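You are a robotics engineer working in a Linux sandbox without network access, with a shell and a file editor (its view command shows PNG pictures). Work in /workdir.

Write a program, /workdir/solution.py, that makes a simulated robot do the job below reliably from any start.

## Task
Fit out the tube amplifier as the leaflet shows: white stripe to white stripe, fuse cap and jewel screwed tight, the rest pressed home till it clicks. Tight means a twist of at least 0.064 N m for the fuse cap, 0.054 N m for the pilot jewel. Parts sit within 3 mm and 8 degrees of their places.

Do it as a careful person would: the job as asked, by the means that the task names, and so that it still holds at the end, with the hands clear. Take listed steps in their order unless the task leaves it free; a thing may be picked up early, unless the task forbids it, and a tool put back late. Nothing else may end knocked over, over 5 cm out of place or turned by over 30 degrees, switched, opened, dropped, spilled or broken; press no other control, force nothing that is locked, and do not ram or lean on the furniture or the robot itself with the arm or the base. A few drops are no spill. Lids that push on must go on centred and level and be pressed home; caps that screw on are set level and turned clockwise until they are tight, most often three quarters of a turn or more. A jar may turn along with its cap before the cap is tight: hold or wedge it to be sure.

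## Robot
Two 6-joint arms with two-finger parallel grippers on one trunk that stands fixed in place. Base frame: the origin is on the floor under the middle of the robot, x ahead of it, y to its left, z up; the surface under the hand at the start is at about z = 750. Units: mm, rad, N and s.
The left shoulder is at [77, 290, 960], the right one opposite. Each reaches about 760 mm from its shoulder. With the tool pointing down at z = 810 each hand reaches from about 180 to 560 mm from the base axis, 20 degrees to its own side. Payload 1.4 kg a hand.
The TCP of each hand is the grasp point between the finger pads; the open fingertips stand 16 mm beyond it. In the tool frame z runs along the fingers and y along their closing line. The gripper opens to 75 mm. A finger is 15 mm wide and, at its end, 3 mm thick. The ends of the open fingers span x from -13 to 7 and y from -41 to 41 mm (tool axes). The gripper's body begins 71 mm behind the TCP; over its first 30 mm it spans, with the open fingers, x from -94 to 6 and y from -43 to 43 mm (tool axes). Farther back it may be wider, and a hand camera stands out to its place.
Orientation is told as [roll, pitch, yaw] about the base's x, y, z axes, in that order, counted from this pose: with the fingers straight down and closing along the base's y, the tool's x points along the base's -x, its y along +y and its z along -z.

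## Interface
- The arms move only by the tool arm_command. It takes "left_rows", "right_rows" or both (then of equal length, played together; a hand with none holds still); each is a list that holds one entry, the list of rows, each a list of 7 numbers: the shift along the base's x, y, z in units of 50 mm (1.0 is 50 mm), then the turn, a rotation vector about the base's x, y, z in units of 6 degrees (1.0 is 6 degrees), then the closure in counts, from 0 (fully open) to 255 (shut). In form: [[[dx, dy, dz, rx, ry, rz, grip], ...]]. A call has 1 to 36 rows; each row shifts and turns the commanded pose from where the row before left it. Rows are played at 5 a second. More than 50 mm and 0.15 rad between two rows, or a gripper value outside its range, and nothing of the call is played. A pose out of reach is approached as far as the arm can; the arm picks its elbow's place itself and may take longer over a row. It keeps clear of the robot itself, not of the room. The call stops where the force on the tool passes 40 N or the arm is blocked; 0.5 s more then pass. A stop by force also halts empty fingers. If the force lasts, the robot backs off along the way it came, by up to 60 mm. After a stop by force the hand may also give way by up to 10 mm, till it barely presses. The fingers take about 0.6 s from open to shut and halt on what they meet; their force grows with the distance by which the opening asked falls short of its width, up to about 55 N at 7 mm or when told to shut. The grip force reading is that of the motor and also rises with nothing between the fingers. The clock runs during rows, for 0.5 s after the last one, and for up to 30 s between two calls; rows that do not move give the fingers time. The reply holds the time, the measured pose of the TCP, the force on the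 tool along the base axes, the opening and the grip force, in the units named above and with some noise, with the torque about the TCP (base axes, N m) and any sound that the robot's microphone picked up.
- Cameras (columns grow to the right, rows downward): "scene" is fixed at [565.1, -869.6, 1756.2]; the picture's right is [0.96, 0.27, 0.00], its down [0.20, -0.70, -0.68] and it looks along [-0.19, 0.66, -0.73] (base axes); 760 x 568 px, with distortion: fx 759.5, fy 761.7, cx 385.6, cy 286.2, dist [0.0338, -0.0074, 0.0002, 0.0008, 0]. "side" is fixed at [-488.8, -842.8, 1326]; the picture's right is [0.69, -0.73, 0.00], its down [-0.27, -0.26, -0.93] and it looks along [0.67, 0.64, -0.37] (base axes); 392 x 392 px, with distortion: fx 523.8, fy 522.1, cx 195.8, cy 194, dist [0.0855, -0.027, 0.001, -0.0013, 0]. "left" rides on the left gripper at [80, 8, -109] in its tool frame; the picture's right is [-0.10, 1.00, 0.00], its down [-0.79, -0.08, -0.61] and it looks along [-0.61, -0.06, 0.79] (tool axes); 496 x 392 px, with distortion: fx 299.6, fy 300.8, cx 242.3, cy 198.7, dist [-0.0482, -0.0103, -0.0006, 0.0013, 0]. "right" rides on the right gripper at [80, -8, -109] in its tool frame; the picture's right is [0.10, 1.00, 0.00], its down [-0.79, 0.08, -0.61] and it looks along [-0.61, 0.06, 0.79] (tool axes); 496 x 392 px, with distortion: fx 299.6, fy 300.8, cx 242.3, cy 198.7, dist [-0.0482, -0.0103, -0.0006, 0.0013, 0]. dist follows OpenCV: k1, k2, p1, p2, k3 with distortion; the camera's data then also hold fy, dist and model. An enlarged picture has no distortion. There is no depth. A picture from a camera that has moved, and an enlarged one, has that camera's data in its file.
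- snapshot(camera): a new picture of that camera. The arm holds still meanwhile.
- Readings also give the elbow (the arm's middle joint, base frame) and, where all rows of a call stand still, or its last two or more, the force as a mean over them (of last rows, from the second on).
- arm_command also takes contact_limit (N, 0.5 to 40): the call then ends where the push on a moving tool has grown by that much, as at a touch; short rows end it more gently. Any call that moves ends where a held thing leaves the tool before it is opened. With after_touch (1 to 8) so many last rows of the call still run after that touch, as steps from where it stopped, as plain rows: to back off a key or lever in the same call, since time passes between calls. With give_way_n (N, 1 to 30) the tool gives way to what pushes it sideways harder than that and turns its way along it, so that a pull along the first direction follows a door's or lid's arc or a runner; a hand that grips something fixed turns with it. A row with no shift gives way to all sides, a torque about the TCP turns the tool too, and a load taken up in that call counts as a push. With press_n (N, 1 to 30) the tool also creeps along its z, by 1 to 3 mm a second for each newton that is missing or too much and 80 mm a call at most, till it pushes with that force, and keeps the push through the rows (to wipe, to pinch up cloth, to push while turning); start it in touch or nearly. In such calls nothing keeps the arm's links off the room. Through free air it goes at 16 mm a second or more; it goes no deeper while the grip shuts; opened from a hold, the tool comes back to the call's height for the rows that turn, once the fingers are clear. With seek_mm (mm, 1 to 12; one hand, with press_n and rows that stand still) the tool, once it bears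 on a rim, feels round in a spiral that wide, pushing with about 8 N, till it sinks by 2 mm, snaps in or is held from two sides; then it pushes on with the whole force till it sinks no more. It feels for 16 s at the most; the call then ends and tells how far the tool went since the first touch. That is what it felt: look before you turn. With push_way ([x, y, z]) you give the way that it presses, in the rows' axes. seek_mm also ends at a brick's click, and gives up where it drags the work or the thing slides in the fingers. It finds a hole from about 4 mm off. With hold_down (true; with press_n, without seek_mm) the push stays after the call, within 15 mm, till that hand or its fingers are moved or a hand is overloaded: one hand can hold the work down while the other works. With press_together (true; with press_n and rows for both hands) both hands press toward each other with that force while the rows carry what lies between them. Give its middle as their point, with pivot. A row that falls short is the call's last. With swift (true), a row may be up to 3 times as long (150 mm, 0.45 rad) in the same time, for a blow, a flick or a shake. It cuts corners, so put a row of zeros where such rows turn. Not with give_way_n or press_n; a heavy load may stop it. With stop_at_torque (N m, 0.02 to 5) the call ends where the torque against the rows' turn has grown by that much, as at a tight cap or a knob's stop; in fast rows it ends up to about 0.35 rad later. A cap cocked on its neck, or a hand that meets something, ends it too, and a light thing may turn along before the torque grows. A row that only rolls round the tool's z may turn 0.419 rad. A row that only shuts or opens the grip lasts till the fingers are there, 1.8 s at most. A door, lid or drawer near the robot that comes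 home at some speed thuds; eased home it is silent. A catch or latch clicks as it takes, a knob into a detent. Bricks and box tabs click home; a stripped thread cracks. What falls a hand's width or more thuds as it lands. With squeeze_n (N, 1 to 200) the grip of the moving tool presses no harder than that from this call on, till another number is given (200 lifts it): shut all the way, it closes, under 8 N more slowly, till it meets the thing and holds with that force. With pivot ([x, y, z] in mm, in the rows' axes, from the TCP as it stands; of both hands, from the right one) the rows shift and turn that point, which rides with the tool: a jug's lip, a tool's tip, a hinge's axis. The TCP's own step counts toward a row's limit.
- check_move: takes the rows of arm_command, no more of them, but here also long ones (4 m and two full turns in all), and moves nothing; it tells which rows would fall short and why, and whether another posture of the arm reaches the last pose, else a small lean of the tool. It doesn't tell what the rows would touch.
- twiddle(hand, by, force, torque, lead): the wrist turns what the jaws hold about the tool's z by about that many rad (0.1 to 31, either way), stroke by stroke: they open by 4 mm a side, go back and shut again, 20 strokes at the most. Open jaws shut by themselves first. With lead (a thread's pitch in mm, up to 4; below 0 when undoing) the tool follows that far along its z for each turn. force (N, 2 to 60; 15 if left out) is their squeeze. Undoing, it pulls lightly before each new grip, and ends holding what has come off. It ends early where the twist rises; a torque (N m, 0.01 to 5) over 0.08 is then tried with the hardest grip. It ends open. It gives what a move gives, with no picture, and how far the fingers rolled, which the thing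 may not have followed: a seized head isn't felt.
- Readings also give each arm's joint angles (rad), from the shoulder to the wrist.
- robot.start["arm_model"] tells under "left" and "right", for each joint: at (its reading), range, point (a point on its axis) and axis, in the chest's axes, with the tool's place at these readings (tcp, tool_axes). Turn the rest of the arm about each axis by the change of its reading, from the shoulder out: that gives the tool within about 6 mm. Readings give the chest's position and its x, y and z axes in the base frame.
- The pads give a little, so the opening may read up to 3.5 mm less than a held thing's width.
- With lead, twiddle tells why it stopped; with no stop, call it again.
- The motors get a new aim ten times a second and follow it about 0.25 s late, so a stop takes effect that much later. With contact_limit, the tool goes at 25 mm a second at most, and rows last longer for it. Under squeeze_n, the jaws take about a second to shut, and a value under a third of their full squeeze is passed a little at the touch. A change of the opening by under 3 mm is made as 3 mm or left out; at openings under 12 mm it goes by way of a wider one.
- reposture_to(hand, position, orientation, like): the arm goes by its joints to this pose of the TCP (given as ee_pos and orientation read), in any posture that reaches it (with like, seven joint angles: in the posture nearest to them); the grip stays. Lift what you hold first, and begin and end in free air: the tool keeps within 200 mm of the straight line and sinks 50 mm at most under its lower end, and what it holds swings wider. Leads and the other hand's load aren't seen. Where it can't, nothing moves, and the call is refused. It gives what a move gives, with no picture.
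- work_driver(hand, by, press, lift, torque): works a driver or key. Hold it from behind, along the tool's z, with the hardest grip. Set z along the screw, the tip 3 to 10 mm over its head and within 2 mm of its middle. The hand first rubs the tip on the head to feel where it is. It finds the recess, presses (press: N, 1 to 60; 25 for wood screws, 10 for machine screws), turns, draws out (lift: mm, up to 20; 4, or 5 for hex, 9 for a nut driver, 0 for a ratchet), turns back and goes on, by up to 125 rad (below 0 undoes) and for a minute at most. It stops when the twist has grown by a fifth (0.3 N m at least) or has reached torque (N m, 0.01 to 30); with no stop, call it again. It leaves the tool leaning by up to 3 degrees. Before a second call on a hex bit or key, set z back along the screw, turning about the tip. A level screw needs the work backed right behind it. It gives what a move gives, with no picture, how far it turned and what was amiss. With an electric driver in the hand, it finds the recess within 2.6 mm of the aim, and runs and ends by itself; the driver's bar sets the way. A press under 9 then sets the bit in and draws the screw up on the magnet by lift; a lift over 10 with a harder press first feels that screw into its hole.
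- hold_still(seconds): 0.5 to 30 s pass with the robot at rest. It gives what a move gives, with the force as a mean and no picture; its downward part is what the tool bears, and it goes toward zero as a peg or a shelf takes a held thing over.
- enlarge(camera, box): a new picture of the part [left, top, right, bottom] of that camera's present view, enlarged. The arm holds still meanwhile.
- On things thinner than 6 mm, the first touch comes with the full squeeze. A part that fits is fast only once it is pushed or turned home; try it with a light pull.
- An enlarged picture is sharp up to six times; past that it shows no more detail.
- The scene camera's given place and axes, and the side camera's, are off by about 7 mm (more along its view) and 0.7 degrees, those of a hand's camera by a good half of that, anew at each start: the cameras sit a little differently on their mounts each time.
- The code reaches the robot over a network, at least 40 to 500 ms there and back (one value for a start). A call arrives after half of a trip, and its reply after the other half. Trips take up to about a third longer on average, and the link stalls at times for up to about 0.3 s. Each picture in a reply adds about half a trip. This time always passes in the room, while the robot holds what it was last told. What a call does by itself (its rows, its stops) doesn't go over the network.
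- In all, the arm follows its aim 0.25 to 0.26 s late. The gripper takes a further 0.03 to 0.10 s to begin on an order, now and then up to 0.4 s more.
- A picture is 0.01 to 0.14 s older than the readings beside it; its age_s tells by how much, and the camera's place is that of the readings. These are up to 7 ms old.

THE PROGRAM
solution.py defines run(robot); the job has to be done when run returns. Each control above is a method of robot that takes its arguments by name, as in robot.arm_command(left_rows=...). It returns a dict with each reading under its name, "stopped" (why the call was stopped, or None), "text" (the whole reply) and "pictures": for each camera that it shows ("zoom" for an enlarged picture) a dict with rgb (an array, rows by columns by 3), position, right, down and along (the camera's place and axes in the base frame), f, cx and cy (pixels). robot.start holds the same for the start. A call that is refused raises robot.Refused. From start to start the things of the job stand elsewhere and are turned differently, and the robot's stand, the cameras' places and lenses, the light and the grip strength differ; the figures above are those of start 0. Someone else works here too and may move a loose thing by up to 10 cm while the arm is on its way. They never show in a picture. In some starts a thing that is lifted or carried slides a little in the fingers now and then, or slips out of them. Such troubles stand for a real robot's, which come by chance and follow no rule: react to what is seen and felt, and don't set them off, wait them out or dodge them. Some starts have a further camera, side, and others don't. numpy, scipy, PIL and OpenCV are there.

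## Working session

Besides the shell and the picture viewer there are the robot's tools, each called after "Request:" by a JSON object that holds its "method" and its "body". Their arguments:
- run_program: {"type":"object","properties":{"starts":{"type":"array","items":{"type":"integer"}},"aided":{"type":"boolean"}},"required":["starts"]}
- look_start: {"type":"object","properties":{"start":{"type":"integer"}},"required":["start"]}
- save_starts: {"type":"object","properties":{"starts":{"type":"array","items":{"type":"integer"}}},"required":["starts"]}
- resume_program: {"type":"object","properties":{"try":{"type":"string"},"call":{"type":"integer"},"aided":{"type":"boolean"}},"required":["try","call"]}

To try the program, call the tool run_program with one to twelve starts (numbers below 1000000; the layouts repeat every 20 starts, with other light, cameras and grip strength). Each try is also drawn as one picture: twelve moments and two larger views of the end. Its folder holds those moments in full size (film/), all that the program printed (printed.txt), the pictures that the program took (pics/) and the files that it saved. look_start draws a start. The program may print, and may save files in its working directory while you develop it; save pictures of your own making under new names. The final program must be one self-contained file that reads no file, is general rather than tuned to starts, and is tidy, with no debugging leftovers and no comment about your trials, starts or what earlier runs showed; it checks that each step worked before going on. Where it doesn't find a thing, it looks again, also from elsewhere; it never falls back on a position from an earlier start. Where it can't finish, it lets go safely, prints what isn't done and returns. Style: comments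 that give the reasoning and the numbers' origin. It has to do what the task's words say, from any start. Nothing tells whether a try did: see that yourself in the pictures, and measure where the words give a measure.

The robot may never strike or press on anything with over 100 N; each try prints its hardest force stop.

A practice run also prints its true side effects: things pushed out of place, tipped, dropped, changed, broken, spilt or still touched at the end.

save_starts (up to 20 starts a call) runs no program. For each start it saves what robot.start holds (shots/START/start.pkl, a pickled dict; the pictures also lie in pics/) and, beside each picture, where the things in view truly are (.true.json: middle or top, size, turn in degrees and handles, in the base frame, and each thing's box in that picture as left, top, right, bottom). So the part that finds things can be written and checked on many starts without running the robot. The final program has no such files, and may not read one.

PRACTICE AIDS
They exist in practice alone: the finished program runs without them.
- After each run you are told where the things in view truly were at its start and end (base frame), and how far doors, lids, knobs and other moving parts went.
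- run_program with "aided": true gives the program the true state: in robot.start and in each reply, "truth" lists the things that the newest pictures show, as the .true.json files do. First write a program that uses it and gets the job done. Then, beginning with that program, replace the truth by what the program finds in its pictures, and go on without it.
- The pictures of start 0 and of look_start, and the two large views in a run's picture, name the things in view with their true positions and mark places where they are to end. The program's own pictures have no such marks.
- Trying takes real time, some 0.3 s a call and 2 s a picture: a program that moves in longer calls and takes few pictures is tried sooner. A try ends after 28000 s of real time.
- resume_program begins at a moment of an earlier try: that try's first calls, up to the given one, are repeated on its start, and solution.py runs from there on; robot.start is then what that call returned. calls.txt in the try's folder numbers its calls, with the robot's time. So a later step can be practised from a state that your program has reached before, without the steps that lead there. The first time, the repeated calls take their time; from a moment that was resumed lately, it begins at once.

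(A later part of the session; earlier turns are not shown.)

Request:
{"method": "run_program", "body": {"starts": [100,101,102,103,104,105,106,107,108,109,110,111]}}

```text
start 100: the program ran to its end; ended at 1468 s after 1047 calls; force stops 0; side effects: none; picture: runs/033_start100/film.png
truly, at the start (base frame, mm): mains fuse middle [388.0, 195.0, 776.0], turned -90.0 degrees; fuse cap middle [328.0, 195.0, 770.0], turned -90.0 degrees; pilot jewel middle [328.0, 257.0, 770.0], turned -90.0 degrees; amplifier knob middle [328.0, -235.0, 768.0], turned -90.0 degrees; amplifier knob middle [328.0, -297.0, 768.0], turned -90.0 degrees; amplifier knob middle [328.0, -359.0, 768.0], turned -90.0 degrees; preamp tube middle [392.0, -235.0, 788.0], turned -90.0 degrees; preamp tube middle [392.0, -297.0, 788.0], turned -90.0 degrees; preamp tube middle [392.0, -359.0, 788.0], turned -90.0 degrees; tube shield middle [456.0, -235.0, 791.0], turned -90.0 degrees; tube shield middle [456.0, -297.0, 791.0], turned -90.0 degrees; tube shield middle [456.0, -359.0, 791.0], turned -90.0 degrees; rectifier tube middle [454.0, 195.0, 810.0], turned -90.0 degrees; power tube middle [454.0, 257.0, 806.0], turned -90.0 degrees; power tube middle [454.0, 319.0, 806.0], turned -90.0 degrees; filter can middle [388.0, 319.0, 800.0], turned -90.0 degrees
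truly, at the end (base frame, mm): fuse cap middle [344.0, 60.0, 831.0], turned -136.0 degrees; pilot jewel middle [336.0, 6.0, 815.0], turned -90.0 degrees; amplifier knob middle [338.0, -154.0, 816.0], turned -89.0 degrees; amplifier knob middle [338.0, -102.0, 816.0], turned -91.0 degrees; amplifier knob middle [338.0, -50.0, 816.0], turned -90.0 degrees; preamp tube middle [384.0, 10.0, 836.0], turned -90.0 degrees; preamp tube middle [384.0, -50.0, 836.0], turned -90.0 degrees; preamp tube middle [384.0, -110.0, 836.0], turned -90.0 degrees; tube shield middle [384.0, 10.0, 837.0], turned -90.0 degrees; tube shield middle [384.0, -50.0, 837.0], turned -90.0 degrees; tube shield middle [384.0, -110.0, 837.0], turned -90.0 degrees; rectifier tube middle [436.0, 42.0, 855.0], turned -91.0 degrees; power tube middle [436.0, -82.0, 851.0], turned -90.0 degrees; power tube middle [436.0, -20.0, 851.0], turned -87.0 degrees; filter can middle [366.0, 110.0, 845.0], turned -90.0 degrees; paper roll middle [575.0, 155.0, 778.0], turned 180.0 degrees
All parts are fitted.

start 101: the program ran to its end; ended at 1199 s after 1058 calls; force stops 0; side effects: none; picture: runs/033_start101/film.png
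truly, at the start (base frame, mm): mains fuse middle [388.0, 195.0, 776.0], turned -90.0 degrees; fuse cap middle [328.0, 195.0, 770.0], turned -90.0 degrees; pilot jewel middle [328.0, 257.0, 770.0], turned -90.0 degrees; amplifier knob middle [328.0, -235.0, 768.0], turned -90.0 degrees; amplifier knob middle [328.0, -297.0, 768.0], turned -90.0 degrees; amplifier knob middle [328.0, -359.0, 768.0], turned -90.0 degrees; preamp tube middle [392.0, -235.0, 788.0], turned -90.0 degrees; preamp tube middle [392.0, -297.0, 788.0], turned -90.0 degrees; preamp tube middle [392.0, -359.0, 788.0], turned -90.0 degrees; tube shield middle [456.0, -235.0, 791.0], turned -90.0 degrees; tube shield middle [456.0, -297.0, 791.0], turned -90.0 degrees; tube shield middle [456.0, -359.0, 791.0], turned -90.0 degrees; rectifier tube middle [454.0, 195.0, 810.0], turned -90.0 degrees; power tube middle [454.0, 257.0, 806.0], turned -90.0 degrees; power tube middle [454.0, 319.0, 806.0], turned -90.0 degrees; filter can middle [388.0, 319.0, 800.0], turned -90.0 degrees
truly, at the end (base frame, mm): fuse cap middle [344.0, 60.0, 831.0], turned -90.0 degrees; pilot jewel middle [336.0, 6.0, 815.0], turned -178.0 degrees; amplifier knob middle [338.0, -154.0, 816.0], turned -89.0 degrees; amplifier knob middle [338.0, -102.0, 816.0], turned -90.0 degrees; amplifier knob middle [338.0, -50.0, 816.0], turned -90.0 degrees; preamp tube middle [384.0, 10.0, 836.0], turned -90.0 degrees; preamp tube middle [384.0, -50.0, 836.0], turned -90.0 degrees; preamp tube middle [384.0, -110.0, 836.0], turned -90.0 degrees; tube shield middle [384.0, 10.0, 837.0], turned -90.0 degrees; tube shield middle [384.0, -50.0, 837.0], turned -90.0 degrees; tube shield middle [384.0, -110.0, 837.0], turned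 -90.0 degrees; rectifier tube middle [436.0, 42.0, 855.0], turned -90.0 degrees; power tube middle [436.0, -20.0, 851.0], turned -91.0 degrees; power tube middle [436.0, -82.0, 851.0], turned -91.0 degrees; filter can middle [366.0, 110.0, 845.0], turned -90.0 degrees; paper roll middle [575.0, 155.0, 778.0], turned 180.0 degrees
Looking again, as the jewel is not where it stood.
All parts are fitted.

start 102: the program ran to its end; ended at 1352 s after 1007 calls; force stops 0; side effects: none; picture: runs/033_start102/film.png
truly, at the start (base frame, mm): mains fuse middle [388.0, 195.0, 776.0], turned -90.0 degrees; fuse cap middle [328.0, 195.0, 770.0], turned -90.0 degrees; pilot jewel middle [328.0, 257.0, 770.0], turned -90.0 degrees; amplifier knob middle [328.0, -235.0, 768.0], turned -90.0 degrees; amplifier knob middle [328.0, -297.0, 768.0], turned -90.0 degrees; amplifier knob middle [328.0, -359.0, 768.0], turned -90.0 degrees; preamp tube middle [392.0, -235.0, 788.0], turned -90.0 degrees; preamp tube middle [392.0, -297.0, 788.0], turned -90.0 degrees; preamp tube middle [392.0, -359.0, 788.0], turned -90.0 degrees; tube shield middle [456.0, -235.0, 791.0], turned -90.0 degrees; tube shield middle [456.0, -297.0, 791.0], turned -90.0 degrees; tube shield middle [456.0, -359.0, 791.0], turned -90.0 degrees; rectifier tube middle [454.0, 195.0, 810.0], turned -90.0 degrees; power tube middle [454.0, 257.0, 806.0], turned -90.0 degrees; power tube middle [454.0, 319.0, 806.0], turned -90.0 degrees; filter can middle [388.0, 319.0, 800.0], turned -90.0 degrees
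truly, at the end (base frame, mm): fuse cap middle [344.0, 60.0, 831.0], turned -90.0 degrees; pilot jewel middle [336.0, 6.0, 815.0], turned -90.0 degrees; amplifier knob middle [338.0, -154.0, 816.0], turned -89.0 degrees; amplifier knob middle [338.0, -102.0, 816.0], turned -90.0 degrees; amplifier knob middle [338.0, -50.0, 816.0], turned -90.0 degrees; preamp tube middle [384.0, 10.0, 836.0], turned -90.0 degrees; preamp tube middle [384.0, -50.0, 836.0], turned -90.0 degrees; preamp tube middle [384.0, -110.0, 836.0], turned -90.0 degrees; tube shield middle [384.0, 10.0, 837.0], turned -90.0 degrees; tube shield middle [384.0, -50.0, 837.0], turned -90.0 degrees; tube shield middle [384.0, -110.0, 837.0], turned -90.0 degrees; rectifier tube middle [436.0, 42.0, 855.0], turned -91.0 degrees; power tube middle [436.0, -20.0, 851.0], turned -91.0 degrees; power tube middle [436.0, -82.0, 851.0], turned -91.0 degrees; filter can middle [366.0, 110.0, 845.0], turned -90.0 degrees; paper roll middle [575.0, 155.0, 778.0], turned 180.0 degrees
All parts are fitted.

start 103: the program ran to its end; ended at 1234 s after 1087 calls; force stops 0; side effects: none; picture: runs/033_start103/film.png
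truly, at the start (base frame, mm): mains fuse middle [388.0, 195.0, 776.0], turned -90.0 degrees; fuse cap middle [328.0, 195.0, 770.0], turned -90.0 degrees; pilot jewel middle [328.0, 257.0, 770.0], turned -90.0 degrees; amplifier knob middle [328.0, -235.0, 768.0], turned -90.0 degrees; amplifier knob middle [328.0, -297.0, 768.0], turned -90.0 degrees; amplifier knob middle [328.0, -359.0, 768.0], turned -90.0 degrees; preamp tube middle [392.0, -235.0, 788.0], turned -90.0 degrees; preamp tube middle [392.0, -297.0, 788.0], turned -90.0 degrees; preamp tube middle [392.0, -359.0, 788.0], turned -90.0 degrees; tube shield middle [456.0, -235.0, 791.0], turned -90.0 degrees; tube shield middle [456.0, -297.0, 791.0], turned -90.0 degrees; tube shield middle [456.0, -359.0, 791.0], turned -90.0 degrees; rectifier tube middle [454.0, 195.0, 810.0], turned -90.0 degrees; power tube middle [454.0, 257.0, 806.0], turned -90.0 degrees; power tube middle [454.0, 319.0, 806.0], turned -90.0 degrees; filter can middle [388.0, 319.0, 800.0], turned -90.0 degrees
truly, at the end (base frame, mm): fuse cap middle [344.0, 60.0, 831.0], turned -103.0 degrees; pilot jewel middle [336.0, 6.0, 815.0], turned -90.0 degrees; amplifier knob middle [338.0, -154.0, 816.0], turned -90.0 degrees; amplifier knob middle [338.0, -102.0, 816.0], turned -91.0 degrees; amplifier knob middle [338.0, -50.0, 816.0], turned -90.0 degrees; preamp tube middle [384.0, 10.0, 836.0], turned -90.0 degrees; preamp tube middle [384.0, -50.0, 836.0], turned -90.0 degrees; preamp tube middle [384.0, -110.0, 836.0], turned -91.0 degrees; tube shield middle [384.0, 10.0, 837.0], turned -90.0 degrees; tube shield middle [384.0, -50.0, 837.0], turned -90.0 degrees; tube shield middle [384.0, -110.0, 837.0], turned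 -90.0 degrees; rectifier tube middle [436.0, 42.0, 855.0], turned -91.0 degrees; power tube middle [436.0, -82.0, 851.0], turned -90.0 degrees; power tube middle [436.0, -20.0, 851.0], turned -91.0 degrees; filter can middle [366.0, 110.0, 845.0], turned -90.0 degrees; paper roll middle [575.0, 155.0, 778.0], turned 180.0 degrees
Looking again, as the fuse cap is not where it stood.
All parts are fitted.

start 104: the program ran to its end; ended at 1240 s after 1009 calls; force stops 0; side effects: none; picture: runs/033_start104/film.png
truly, at the start (base frame, mm): mains fuse middle [388.0, 195.0, 776.0], turned -90.0 degrees; fuse cap middle [328.0, 195.0, 770.0], turned -90.0 degrees; pilot jewel middle [328.0, 257.0, 770.0], turned -90.0 degrees; amplifier knob middle [328.0, -235.0, 768.0], turned -90.0 degrees; amplifier knob middle [328.0, -297.0, 768.0], turned -90.0 degrees; amplifier knob middle [328.0, -359.0, 768.0], turned -90.0 degrees; preamp tube middle [392.0, -235.0, 788.0], turned -90.0 degrees; preamp tube middle [392.0, -297.0, 788.0], turned -90.0 degrees; preamp tube middle [392.0, -359.0, 788.0], turned -90.0 degrees; tube shield middle [456.0, -235.0, 791.0], turned -90.0 degrees; tube shield middle [456.0, -297.0, 791.0], turned -90.0 degrees; tube shield middle [456.0, -359.0, 791.0], turned -90.0 degrees; rectifier tube middle [454.0, 195.0, 810.0], turned -90.0 degrees; power tube middle [454.0, 257.0, 806.0], turned -90.0 degrees; power tube middle [454.0, 319.0, 806.0], turned -90.0 degrees; filter can middle [388.0, 319.0, 800.0], turned -90.0 degrees
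truly, at the end (base frame, mm): fuse cap middle [344.0, 60.0, 831.0], turned -108.0 degrees; pilot jewel middle [336.0, 6.0, 815.0], turned -90.0 degrees; amplifier knob middle [338.0, -154.0, 816.0], turned -90.0 degrees; amplifier knob middle [338.0, -102.0, 816.0], turned -90.0 degrees; amplifier knob middle [338.0, -50.0, 816.0], turned -90.0 degrees; preamp tube middle [384.0, 10.0, 836.0], turned -90.0 degrees; preamp tube middle [384.0, -50.0, 836.0], turned -90.0 degrees; preamp tube middle [384.0, -110.0, 836.0], turned -90.0 degrees; tube shield middle [384.0, 10.0, 837.0], turned -90.0 degrees; tube shield middle [384.0, -50.0, 837.0], turned -90.0 degrees; tube shield middle [384.0, -110.0, 837.0], turned -90.0 degrees; rectifier tube middle [436.0, 42.0, 855.0], turned -90.0 degrees; power tube middle [436.0, -20.0, 851.0], turned -90.0 degrees; power tube middle [436.0, -82.0, 851.0], turned -92.0 degrees; filter can middle [366.0, 110.0, 845.0], turned -91.0 degrees; paper roll middle [575.0, 155.0, 778.0], turned 180.0 degrees
All parts are fitted.

start 105: the program ran to its end; ended at 1405 s after 1067 calls; force stops 0; side effects: none; picture: runs/033_start105/film.png
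truly, at the start (base frame, mm): mains fuse middle [388.0, 195.0, 776.0], turned -90.0 degrees; fuse cap middle [328.0, 195.0, 770.0], turned -90.0 degrees; pilot jewel middle [328.0, 257.0, 770.0], turned -90.0 degrees; amplifier knob middle [328.0, -235.0, 768.0], turned -90.0 degrees; amplifier knob middle [328.0, -297.0, 768.0], turned -90.0 degrees; amplifier knob middle [328.0, -359.0, 768.0], turned -90.0 degrees; preamp tube middle [392.0, -235.0, 788.0], turned -90.0 degrees; preamp tube middle [392.0, -297.0, 788.0], turned -90.0 degrees; preamp tube middle [392.0, -359.0, 788.0], turned -90.0 degrees; tube shield middle [456.0, -235.0, 791.0], turned -90.0 degrees; tube shield middle [456.0, -297.0, 791.0], turned -90.0 degrees; tube shield middle [456.0, -359.0, 791.0], turned -90.0 degrees; rectifier tube middle [454.0, 195.0, 810.0], turned -90.0 degrees; power tube middle [454.0, 257.0, 806.0], turned -90.0 degrees; power tube middle [454.0, 319.0, 806.0], turned -90.0 degrees; filter can middle [388.0, 319.0, 800.0], turned -90.0 degrees
truly, at the end (base frame, mm): fuse cap middle [344.0, 60.0, 831.0], turned -90.0 degrees; pilot jewel middle [336.0, 6.0, 815.0], turned -90.0 degrees; amplifier knob middle [338.0, -154.0, 816.0], turned -89.0 degrees; amplifier knob middle [338.0, -102.0, 816.0], turned -90.0 degrees; amplifier knob middle [338.0, -50.0, 816.0], turned -91.0 degrees; preamp tube middle [384.0, 10.0, 836.0], turned -90.0 degrees; preamp tube middle [384.0, -50.0, 836.0], turned -90.0 degrees; preamp tube middle [384.0, -110.0, 836.0], turned -90.0 degrees; tube shield middle [384.0, 10.0, 837.0], turned -90.0 degrees; tube shield middle [384.0, -50.0, 837.0], turned -91.0 degrees; tube shield middle [384.0, -110.0, 837.0], turned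 -90.0 degrees; rectifier tube middle [436.0, 42.0, 855.0], turned -91.0 degrees; power tube middle [436.0, -82.0, 851.0], turned -90.0 degrees; power tube middle [436.0, -20.0, 851.0], turned -86.0 degrees; filter can middle [366.0, 110.0, 845.0], turned -90.0 degrees; paper roll middle [575.0, 155.0, 778.0], turned 180.0 degrees
All parts are fitted.

start 106: the program ran to its end; ended at 1558 s after 1036 calls; force stops 0; side effects: none; picture: runs/033_start106/film.png
truly, at the start (base frame, mm): mains fuse middle [388.0, 195.0, 776.0], turned -90.0 degrees; fuse cap middle [328.0, 195.0, 770.0], turned -90.0 degrees; pilot jewel middle [328.0, 257.0, 770.0], turned -90.0 degrees; amplifier knob middle [328.0, -235.0, 768.0], turned -90.0 degrees; amplifier knob middle [328.0, -297.0, 768.0], turned -90.0 degrees; amplifier knob middle [328.0, -359.0, 768.0], turned -90.0 degrees; preamp tube middle [392.0, -235.0, 788.0], turned -90.0 degrees; preamp tube middle [392.0, -297.0, 788.0], turned -90.0 degrees; preamp tube middle [392.0, -359.0, 788.0], turned -90.0 degrees; tube shield middle [456.0, -235.0, 791.0], turned -90.0 degrees; tube shield middle [456.0, -297.0, 791.0], turned -90.0 degrees; tube shield middle [456.0, -359.0, 791.0], turned -90.0 degrees; rectifier tube middle [454.0, 195.0, 810.0], turned -90.0 degrees; power tube middle [454.0, 257.0, 806.0], turned -90.0 degrees; power tube middle [454.0, 319.0, 806.0], turned -90.0 degrees; filter can middle [388.0, 319.0, 800.0], turned -90.0 degrees
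truly, at the end (base frame, mm): fuse cap middle [344.0, 60.0, 831.0], turned -113.0 degrees; pilot jewel middle [336.0, 6.0, 815.0], turned -90.0 degrees; amplifier knob middle [338.0, -154.0, 816.0], turned -90.0 degrees; amplifier knob middle [338.0, -102.0, 816.0], turned -90.0 degrees; amplifier knob middle [338.0, -50.0, 816.0], turned -90.0 degrees; preamp tube middle [384.0, 10.0, 836.0], turned -90.0 degrees; preamp tube middle [384.0, -50.0, 836.0], turned -90.0 degrees; preamp tube middle [384.0, -110.0, 836.0], turned -91.0 degrees; tube shield middle [384.0, 10.0, 837.0], turned -90.0 degrees; tube shield middle [384.0, -50.0, 837.0], turned -90.0 degrees; tube shield middle [384.0, -110.0, 837.0], turned -90.0 degrees; rectifier tube middle [436.0, 42.0, 855.0], turned -90.0 degrees; power tube middle [436.0, -20.0, 851.0], turned -91.0 degrees; power tube middle [436.0, -82.0, 851.0], turned -91.0 degrees; filter can middle [366.0, 110.0, 845.0], turned -90.0 degrees; paper roll middle [575.0, 155.0, 778.0], turned 180.0 degrees
All parts are fitted.

start 107: the program ran to its end; ended at 1326 s after 1069 calls; force stops 0; side effects: none; picture: runs/033_start107/film.png
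truly, at the start (base frame, mm): mains fuse middle [388.0, 195.0, 776.0], turned -90.0 degrees; fuse cap middle [328.0, 195.0, 770.0], turned -90.0 degrees; pilot jewel middle [328.0, 257.0, 770.0], turned -90.0 degrees; amplifier knob middle [328.0, -235.0, 768.0], turned -90.0 degrees; amplifier knob middle [328.0, -297.0, 768.0], turned -90.0 degrees; amplifier knob middle [328.0, -359.0, 768.0], turned -90.0 degrees; preamp tube middle [392.0, -235.0, 788.0], turned -90.0 degrees; preamp tube middle [392.0, -297.0, 788.0], turned -90.0 degrees; preamp tube middle [392.0, -359.0, 788.0], turned -90.0 degrees; tube shield middle [456.0, -235.0, 791.0], turned -90.0 degrees; tube shield middle [456.0, -297.0, 791.0], turned -90.0 degrees; tube shield middle [456.0, -359.0, 791.0], turned -90.0 degrees; rectifier tube middle [454.0, 195.0, 810.0], turned -90.0 degrees; power tube middle [454.0, 257.0, 806.0], turned -90.0 degrees; power tube middle [454.0, 319.0, 806.0], turned -90.0 degrees; filter can middle [388.0, 319.0, 800.0], turned -90.0 degrees
truly, at the end (base frame, mm): fuse cap middle [344.0, 60.0, 831.0], turned -90.0 degrees; pilot jewel middle [336.0, 6.0, 815.0], turned -95.0 degrees; amplifier knob middle [338.0, -154.0, 816.0], turned -90.0 degrees; amplifier knob middle [338.0, -102.0, 816.0], turned -90.0 degrees; amplifier knob middle [338.0, -50.0, 816.0], turned -90.0 degrees; preamp tube middle [384.0, 10.0, 836.0], turned -90.0 degrees; preamp tube middle [384.0, -50.0, 836.0], turned -91.0 degrees; preamp tube middle [384.0, -110.0, 836.0], turned -90.0 degrees; tube shield middle [384.0, 10.0, 837.0], turned -90.0 degrees; tube shield middle [384.0, -50.0, 837.0], turned -90.0 degrees; tube shield middle [384.0, -110.0, 837.0], turned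 -90.0 degrees; rectifier tube middle [436.0, 42.0, 855.0], turned -91.0 degrees; power tube middle [436.0, -20.0, 851.0], turned -91.0 degrees; power tube middle [436.0, -82.0, 851.0], turned -91.0 degrees; filter can middle [366.0, 110.0, 845.0], turned -91.0 degrees; paper roll middle [575.0, 155.0, 778.0], turned 180.0 degrees
Looking again, as the jewel is not where it stood.
All parts are fitted.

start 108: the program ran to its end; ended at 1310 s after 1036 calls; force stops 0; side effects: none; picture: runs/033_start108/film.png
truly, at the start (base frame, mm): mains fuse middle [388.0, 195.0, 776.0], turned -90.0 degrees; fuse cap middle [328.0, 195.0, 770.0], turned -90.0 degrees; pilot jewel middle [328.0, 257.0, 770.0], turned -90.0 degrees; amplifier knob middle [328.0, -235.0, 768.0], turned -90.0 degrees; amplifier knob middle [328.0, -297.0, 768.0], turned -90.0 degrees; amplifier knob middle [328.0, -359.0, 768.0], turned -90.0 degrees; preamp tube middle [392.0, -235.0, 788.0], turned -90.0 degrees; preamp tube middle [392.0, -297.0, 788.0], turned -90.0 degrees; preamp tube middle [392.0, -359.0, 788.0], turned -90.0 degrees; tube shield middle [456.0, -235.0, 791.0], turned -90.0 degrees; tube shield middle [456.0, -297.0, 791.0], turned -90.0 degrees; tube shield middle [456.0, -359.0, 791.0], turned -90.0 degrees; rectifier tube middle [454.0, 195.0, 810.0], turned -90.0 degrees; power tube middle [454.0, 257.0, 806.0], turned -90.0 degrees; power tube middle [454.0, 319.0, 806.0], turned -90.0 degrees; filter can middle [388.0, 319.0, 800.0], turned -90.0 degrees
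truly, at the end (base frame, mm): fuse cap middle [344.0, 60.0, 831.0], turned -90.0 degrees; pilot jewel middle [336.0, 6.0, 815.0], turned -90.0 degrees; amplifier knob middle [338.0, -154.0, 816.0], turned -89.0 degrees; amplifier knob middle [338.0, -102.0, 816.0], turned -90.0 degrees; amplifier knob middle [338.0, -50.0, 816.0], turned -90.0 degrees; preamp tube middle [384.0, 10.0, 836.0], turned -90.0 degrees; preamp tube middle [384.0, -50.0, 836.0], turned -90.0 degrees; preamp tube middle [384.0, -110.0, 836.0], turned -91.0 degrees; tube shield middle [384.0, 10.0, 837.0], turned -90.0 degrees; tube shield middle [384.0, -50.0, 837.0], turned -90.0 degrees; tube shield middle [384.0, -110.0, 837.0], turned -91.0 degrees; rectifier tube middle [436.0, 42.0, 855.0], turned -91.0 degrees; power tube middle [436.0, -20.0, 851.0], turned -90.0 degrees; power tube middle [436.0, -82.0, 851.0], turned -91.0 degrees; filter can middle [366.0, 110.0, 845.0], turned -90.0 degrees; paper roll middle [575.0, 155.0, 778.0], turned 180.0 degrees
All parts are fitted.

start 109: the program ran to its end; ended at 1177 s after 1060 calls; force stops 0; side effects: none; picture: runs/033_start109/film.png
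truly, at the start (base frame, mm): mains fuse middle [388.0, 195.0, 776.0], turned -90.0 degrees; fuse cap middle [328.0, 195.0, 770.0], turned -90.0 degrees; pilot jewel middle [328.0, 257.0, 770.0], turned -90.0 degrees; amplifier knob middle [328.0, -235.0, 768.0], turned -90.0 degrees; amplifier knob middle [328.0, -297.0, 768.0], turned -90.0 degrees; amplifier knob middle [328.0, -359.0, 768.0], turned -90.0 degrees; preamp tube middle [392.0, -235.0, 788.0], turned -90.0 degrees; preamp tube middle [392.0, -297.0, 788.0], turned -90.0 degrees; preamp tube middle [392.0, -359.0, 788.0], turned -90.0 degrees; tube shield middle [456.0, -235.0, 791.0], turned -90.0 degrees; tube shield middle [456.0, -297.0, 791.0], turned -90.0 degrees; tube shield middle [456.0, -359.0, 791.0], turned -90.0 degrees; rectifier tube middle [454.0, 195.0, 810.0], turned -90.0 degrees; power tube middle [454.0, 257.0, 806.0], turned -90.0 degrees; power tube middle [454.0, 319.0, 806.0], turned -90.0 degrees; filter can middle [388.0, 319.0, 800.0], turned -90.0 degrees
truly, at the end (base frame, mm): fuse cap middle [344.0, 60.0, 831.0], turned -110.0 degrees; pilot jewel middle [336.0, 6.0, 815.0], turned -90.0 degrees; amplifier knob middle [338.0, -154.0, 816.0], turned -90.0 degrees; amplifier knob middle [338.0, -102.0, 816.0], turned -91.0 degrees; amplifier knob middle [338.0, -50.0, 816.0], turned -90.0 degrees; preamp tube middle [384.0, 10.0, 836.0], turned -90.0 degrees; preamp tube middle [384.0, -50.0, 836.0], turned -90.0 degrees; preamp tube middle [384.0, -110.0, 836.0], turned -90.0 degrees; tube shield middle [384.0, 10.0, 837.0], turned -90.0 degrees; tube shield middle [384.0, -50.0, 837.0], turned -90.0 degrees; tube shield middle [384.0, -110.0, 837.0], turned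 -90.0 degrees; rectifier tube middle [436.0, 42.0, 855.0], turned -91.0 degrees; power tube middle [436.0, -20.0, 851.0], turned -91.0 degrees; power tube middle [436.0, -82.0, 851.0], turned -92.0 degrees; filter can middle [366.0, 110.0, 845.0], turned -90.0 degrees; paper roll middle [575.0, 155.0, 778.0], turned 180.0 degrees
All parts are fitted.

start 110: the program ran to its end; ended at 1183 s after 1048 calls; force stops 0; side effects: none; picture: runs/033_start110/film.png
truly, at the start (base frame, mm): mains fuse middle [388.0, 195.0, 776.0], turned -90.0 degrees; fuse cap middle [328.0, 195.0, 770.0], turned -90.0 degrees; pilot jewel middle [328.0, 257.0, 770.0], turned -90.0 degrees; amplifier knob middle [328.0, -235.0, 768.0], turned -90.0 degrees; amplifier knob middle [328.0, -297.0, 768.0], turned -90.0 degrees; amplifier knob middle [328.0, -359.0, 768.0], turned -90.0 degrees; preamp tube middle [392.0, -235.0, 788.0], turned -90.0 degrees; preamp tube middle [392.0, -297.0, 788.0], turned -90.0 degrees; preamp tube middle [392.0, -359.0, 788.0], turned -90.0 degrees; tube shield middle [456.0, -235.0, 791.0], turned -90.0 degrees; tube shield middle [456.0, -297.0, 791.0], turned -90.0 degrees; tube shield middle [456.0, -359.0, 791.0], turned -90.0 degrees; rectifier tube middle [454.0, 195.0, 810.0], turned -90.0 degrees; power tube middle [454.0, 257.0, 806.0], turned -90.0 degrees; power tube middle [454.0, 319.0, 806.0], turned -90.0 degrees; filter can middle [388.0, 319.0, 800.0], turned -90.0 degrees
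truly, at the end (base frame, mm): fuse cap middle [344.0, 60.0, 831.0], turned -90.0 degrees; pilot jewel middle [336.0, 6.0, 815.0], turned -90.0 degrees; amplifier knob middle [338.0, -154.0, 816.0], turned -90.0 degrees; amplifier knob middle [338.0, -102.0, 816.0], turned -90.0 degrees; amplifier knob middle [338.0, -50.0, 816.0], turned -90.0 degrees; preamp tube middle [384.0, 10.0, 836.0], turned -90.0 degrees; preamp tube middle [384.0, -50.0, 836.0], turned -90.0 degrees; preamp tube middle [384.0, -110.0, 836.0], turned -90.0 degrees; tube shield middle [384.0, 10.0, 837.0], turned -90.0 degrees; tube shield middle [384.0, -50.0, 837.0], turned -90.0 degrees; tube shield middle [384.0, -110.0, 837.0], turned -90.0 degrees; rectifier tube middle [436.0, 42.0, 855.0], turned -91.0 degrees; power tube middle [436.0, -20.0, 851.0], turned -91.0 degrees; power tube middle [436.0, -82.0, 851.0], turned -92.0 degrees; filter can middle [366.0, 110.0, 845.0], turned -91.0 degrees; paper roll middle [575.0, 155.0, 778.0], turned 180.0 degrees
All parts are fitted.

start 111: the program ran to its end; ended at 1575 s after 1061 calls; force stops 0; side effects: none; picture: runs/033_start111/film.png
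truly, at the start (base frame, mm): mains fuse middle [388.0, 195.0, 776.0], turned -90.0 degrees; fuse cap middle [328.0, 195.0, 770.0], turned -90.0 degrees; pilot jewel middle [328.0, 257.0, 770.0], turned -90.0 degrees; amplifier knob middle [328.0, -235.0, 768.0], turned -90.0 degrees; amplifier knob middle [328.0, -297.0, 768.0], turned -90.0 degrees; amplifier knob middle [328.0, -359.0, 768.0], turned -90.0 degrees; preamp tube middle [392.0, -235.0, 788.0], turned -90.0 degrees; preamp tube middle [392.0, -297.0, 788.0], turned -90.0 degrees; preamp tube middle [392.0, -359.0, 788.0], turned -90.0 degrees; tube shield middle [456.0, -235.0, 791.0], turned -90.0 degrees; tube shield middle [456.0, -297.0, 791.0], turned -90.0 degrees; tube shield middle [456.0, -359.0, 791.0], turned -90.0 degrees; rectifier tube middle [454.0, 195.0, 810.0], turned -90.0 degrees; power tube middle [454.0, 257.0, 806.0], turned -90.0 degrees; power tube middle [454.0, 319.0, 806.0], turned -90.0 degrees; filter can middle [388.0, 319.0, 800.0], turned -90.0 degrees
truly, at the end (base frame, mm): fuse cap middle [344.0, 60.0, 831.0], turned -90.0 degrees; pilot jewel middle [336.0, 6.0, 815.0], turned -90.0 degrees; amplifier knob middle [338.0, -154.0, 816.0], turned -90.0 degrees; amplifier knob middle [338.0, -102.0, 816.0], turned -90.0 degrees; amplifier knob middle [338.0, -50.0, 816.0], turned -90.0 degrees; preamp tube middle [384.0, 10.0, 836.0], turned -90.0 degrees; preamp tube middle [384.0, -50.0, 836.0], turned -90.0 degrees; preamp tube middle [384.0, -110.0, 836.0], turned -90.0 degrees; tube shield middle [384.0, 10.0, 837.0], turned -90.0 degrees; tube shield middle [384.0, -50.0, 837.0], turned -90.0 degrees; tube shield middle [384.0, -110.0, 837.0], turned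 -90.0 degrees; rectifier tube middle [436.0, 42.0, 855.0], turned -90.0 degrees; power tube middle [436.0, -82.0, 851.0], turned -89.0 degrees; power tube middle [436.0, -20.0, 851.0], turned -91.0 degrees; filter can middle [366.0, 110.0, 845.0], turned -90.0 degrees; amplifier leaflet middle [599.0, -186.0, 881.0], turned -88.0 degrees
All parts are fitted.
```

```bash
cd /workdir && cmp solution.py tmp/final_033.py && cmp solution.py runs/033_start111/solution.py && echo same; for d in runs/033_start*; do echo "$d: $(tr '\n' ' ' < $d/printed.txt)"; done; ls runs/033_start100 runs/033_start100/film; ls runs/033_start100/pics | tail -6; ls runs/033_start100/pics | wc -l; sed -n 1,3p runs/033_start100/calls.txt
```

```text
same
runs/033_start100: All parts are fitted. 
runs/033_start101: Looking again, as the jewel is not where it stood. All parts are fitted. 
runs/033_start102: All parts are fitted. 
runs/033_start103: Looking again, as the fuse cap is not where it stood. All parts are fitted. 
runs/033_start104: All parts are fitted. 
runs/033_start105: All parts are fitted. 
runs/033_start106: All parts are fitted. 
runs/033_start107: Looking again, as the jewel is not where it stood. All parts are fitted. 
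runs/033_start108: All parts are fitted. 
runs/033_start109: All parts are fitted. 
runs/033_start110: All parts are fitted. 
runs/033_start111: All parts are fitted. 
runs/033_start100:
calls.txt
film
film.png
pics
printed.txt
solution.py

runs/033_start100/film:
00_0s.png
01_36s.png
02_112s.png
03_157s.png
04_219s.png
05_370s.png
06_514s.png
07_781s.png
08_913s.png
09_1065s.png
10_1314s.png
11_1468s.png
984_zoom.json
984_zoom.png
997_left.json
997_left.png
998_zoom.json
998_zoom.png
606
1 9.2 s arm_command
2 9.5 s snapshot
3 10.0 s enlarge
```

View /workdir/runs/033_start105/film.png

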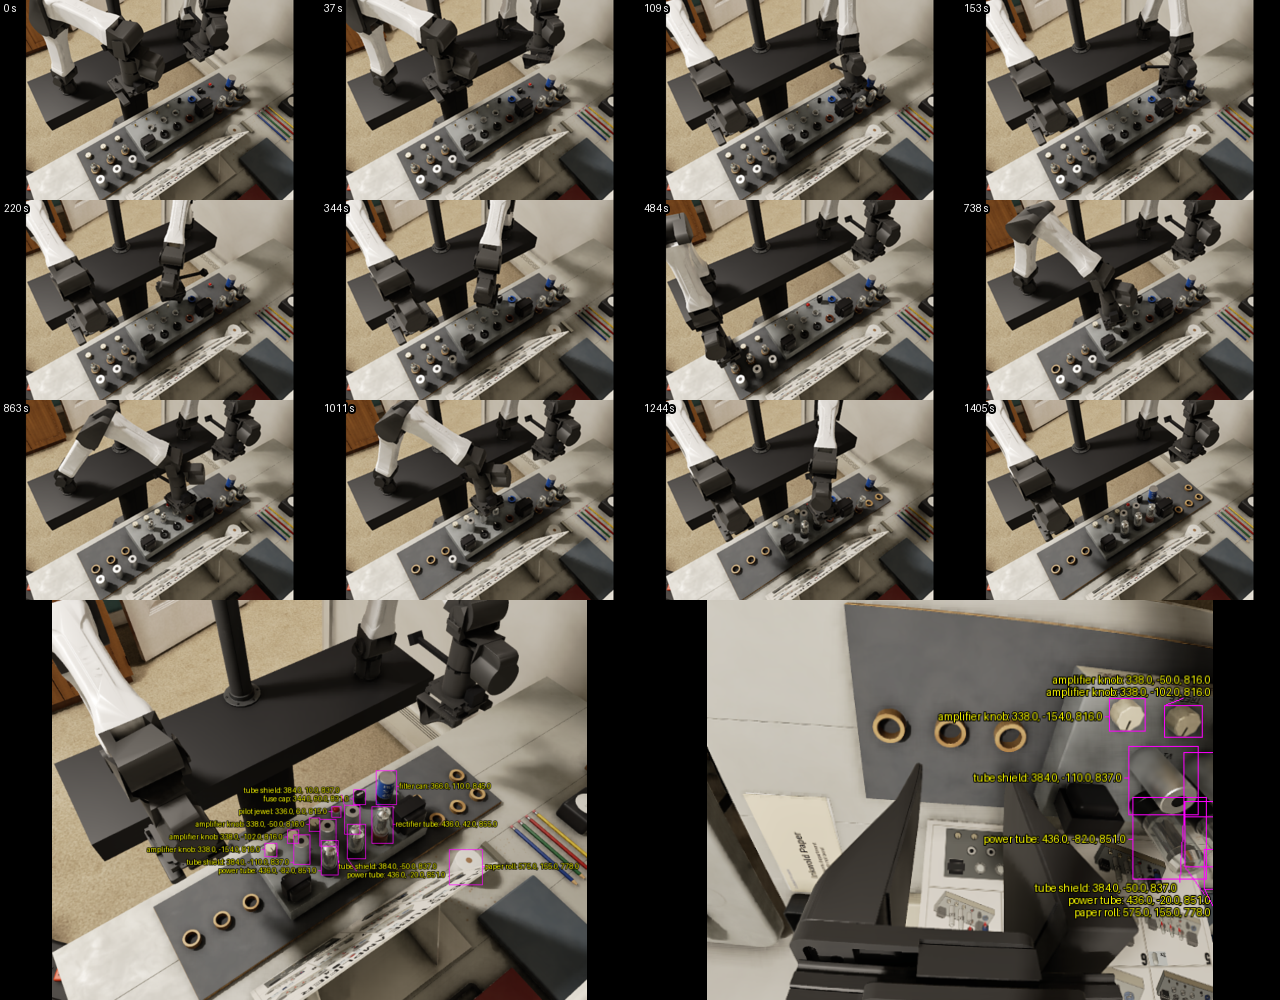

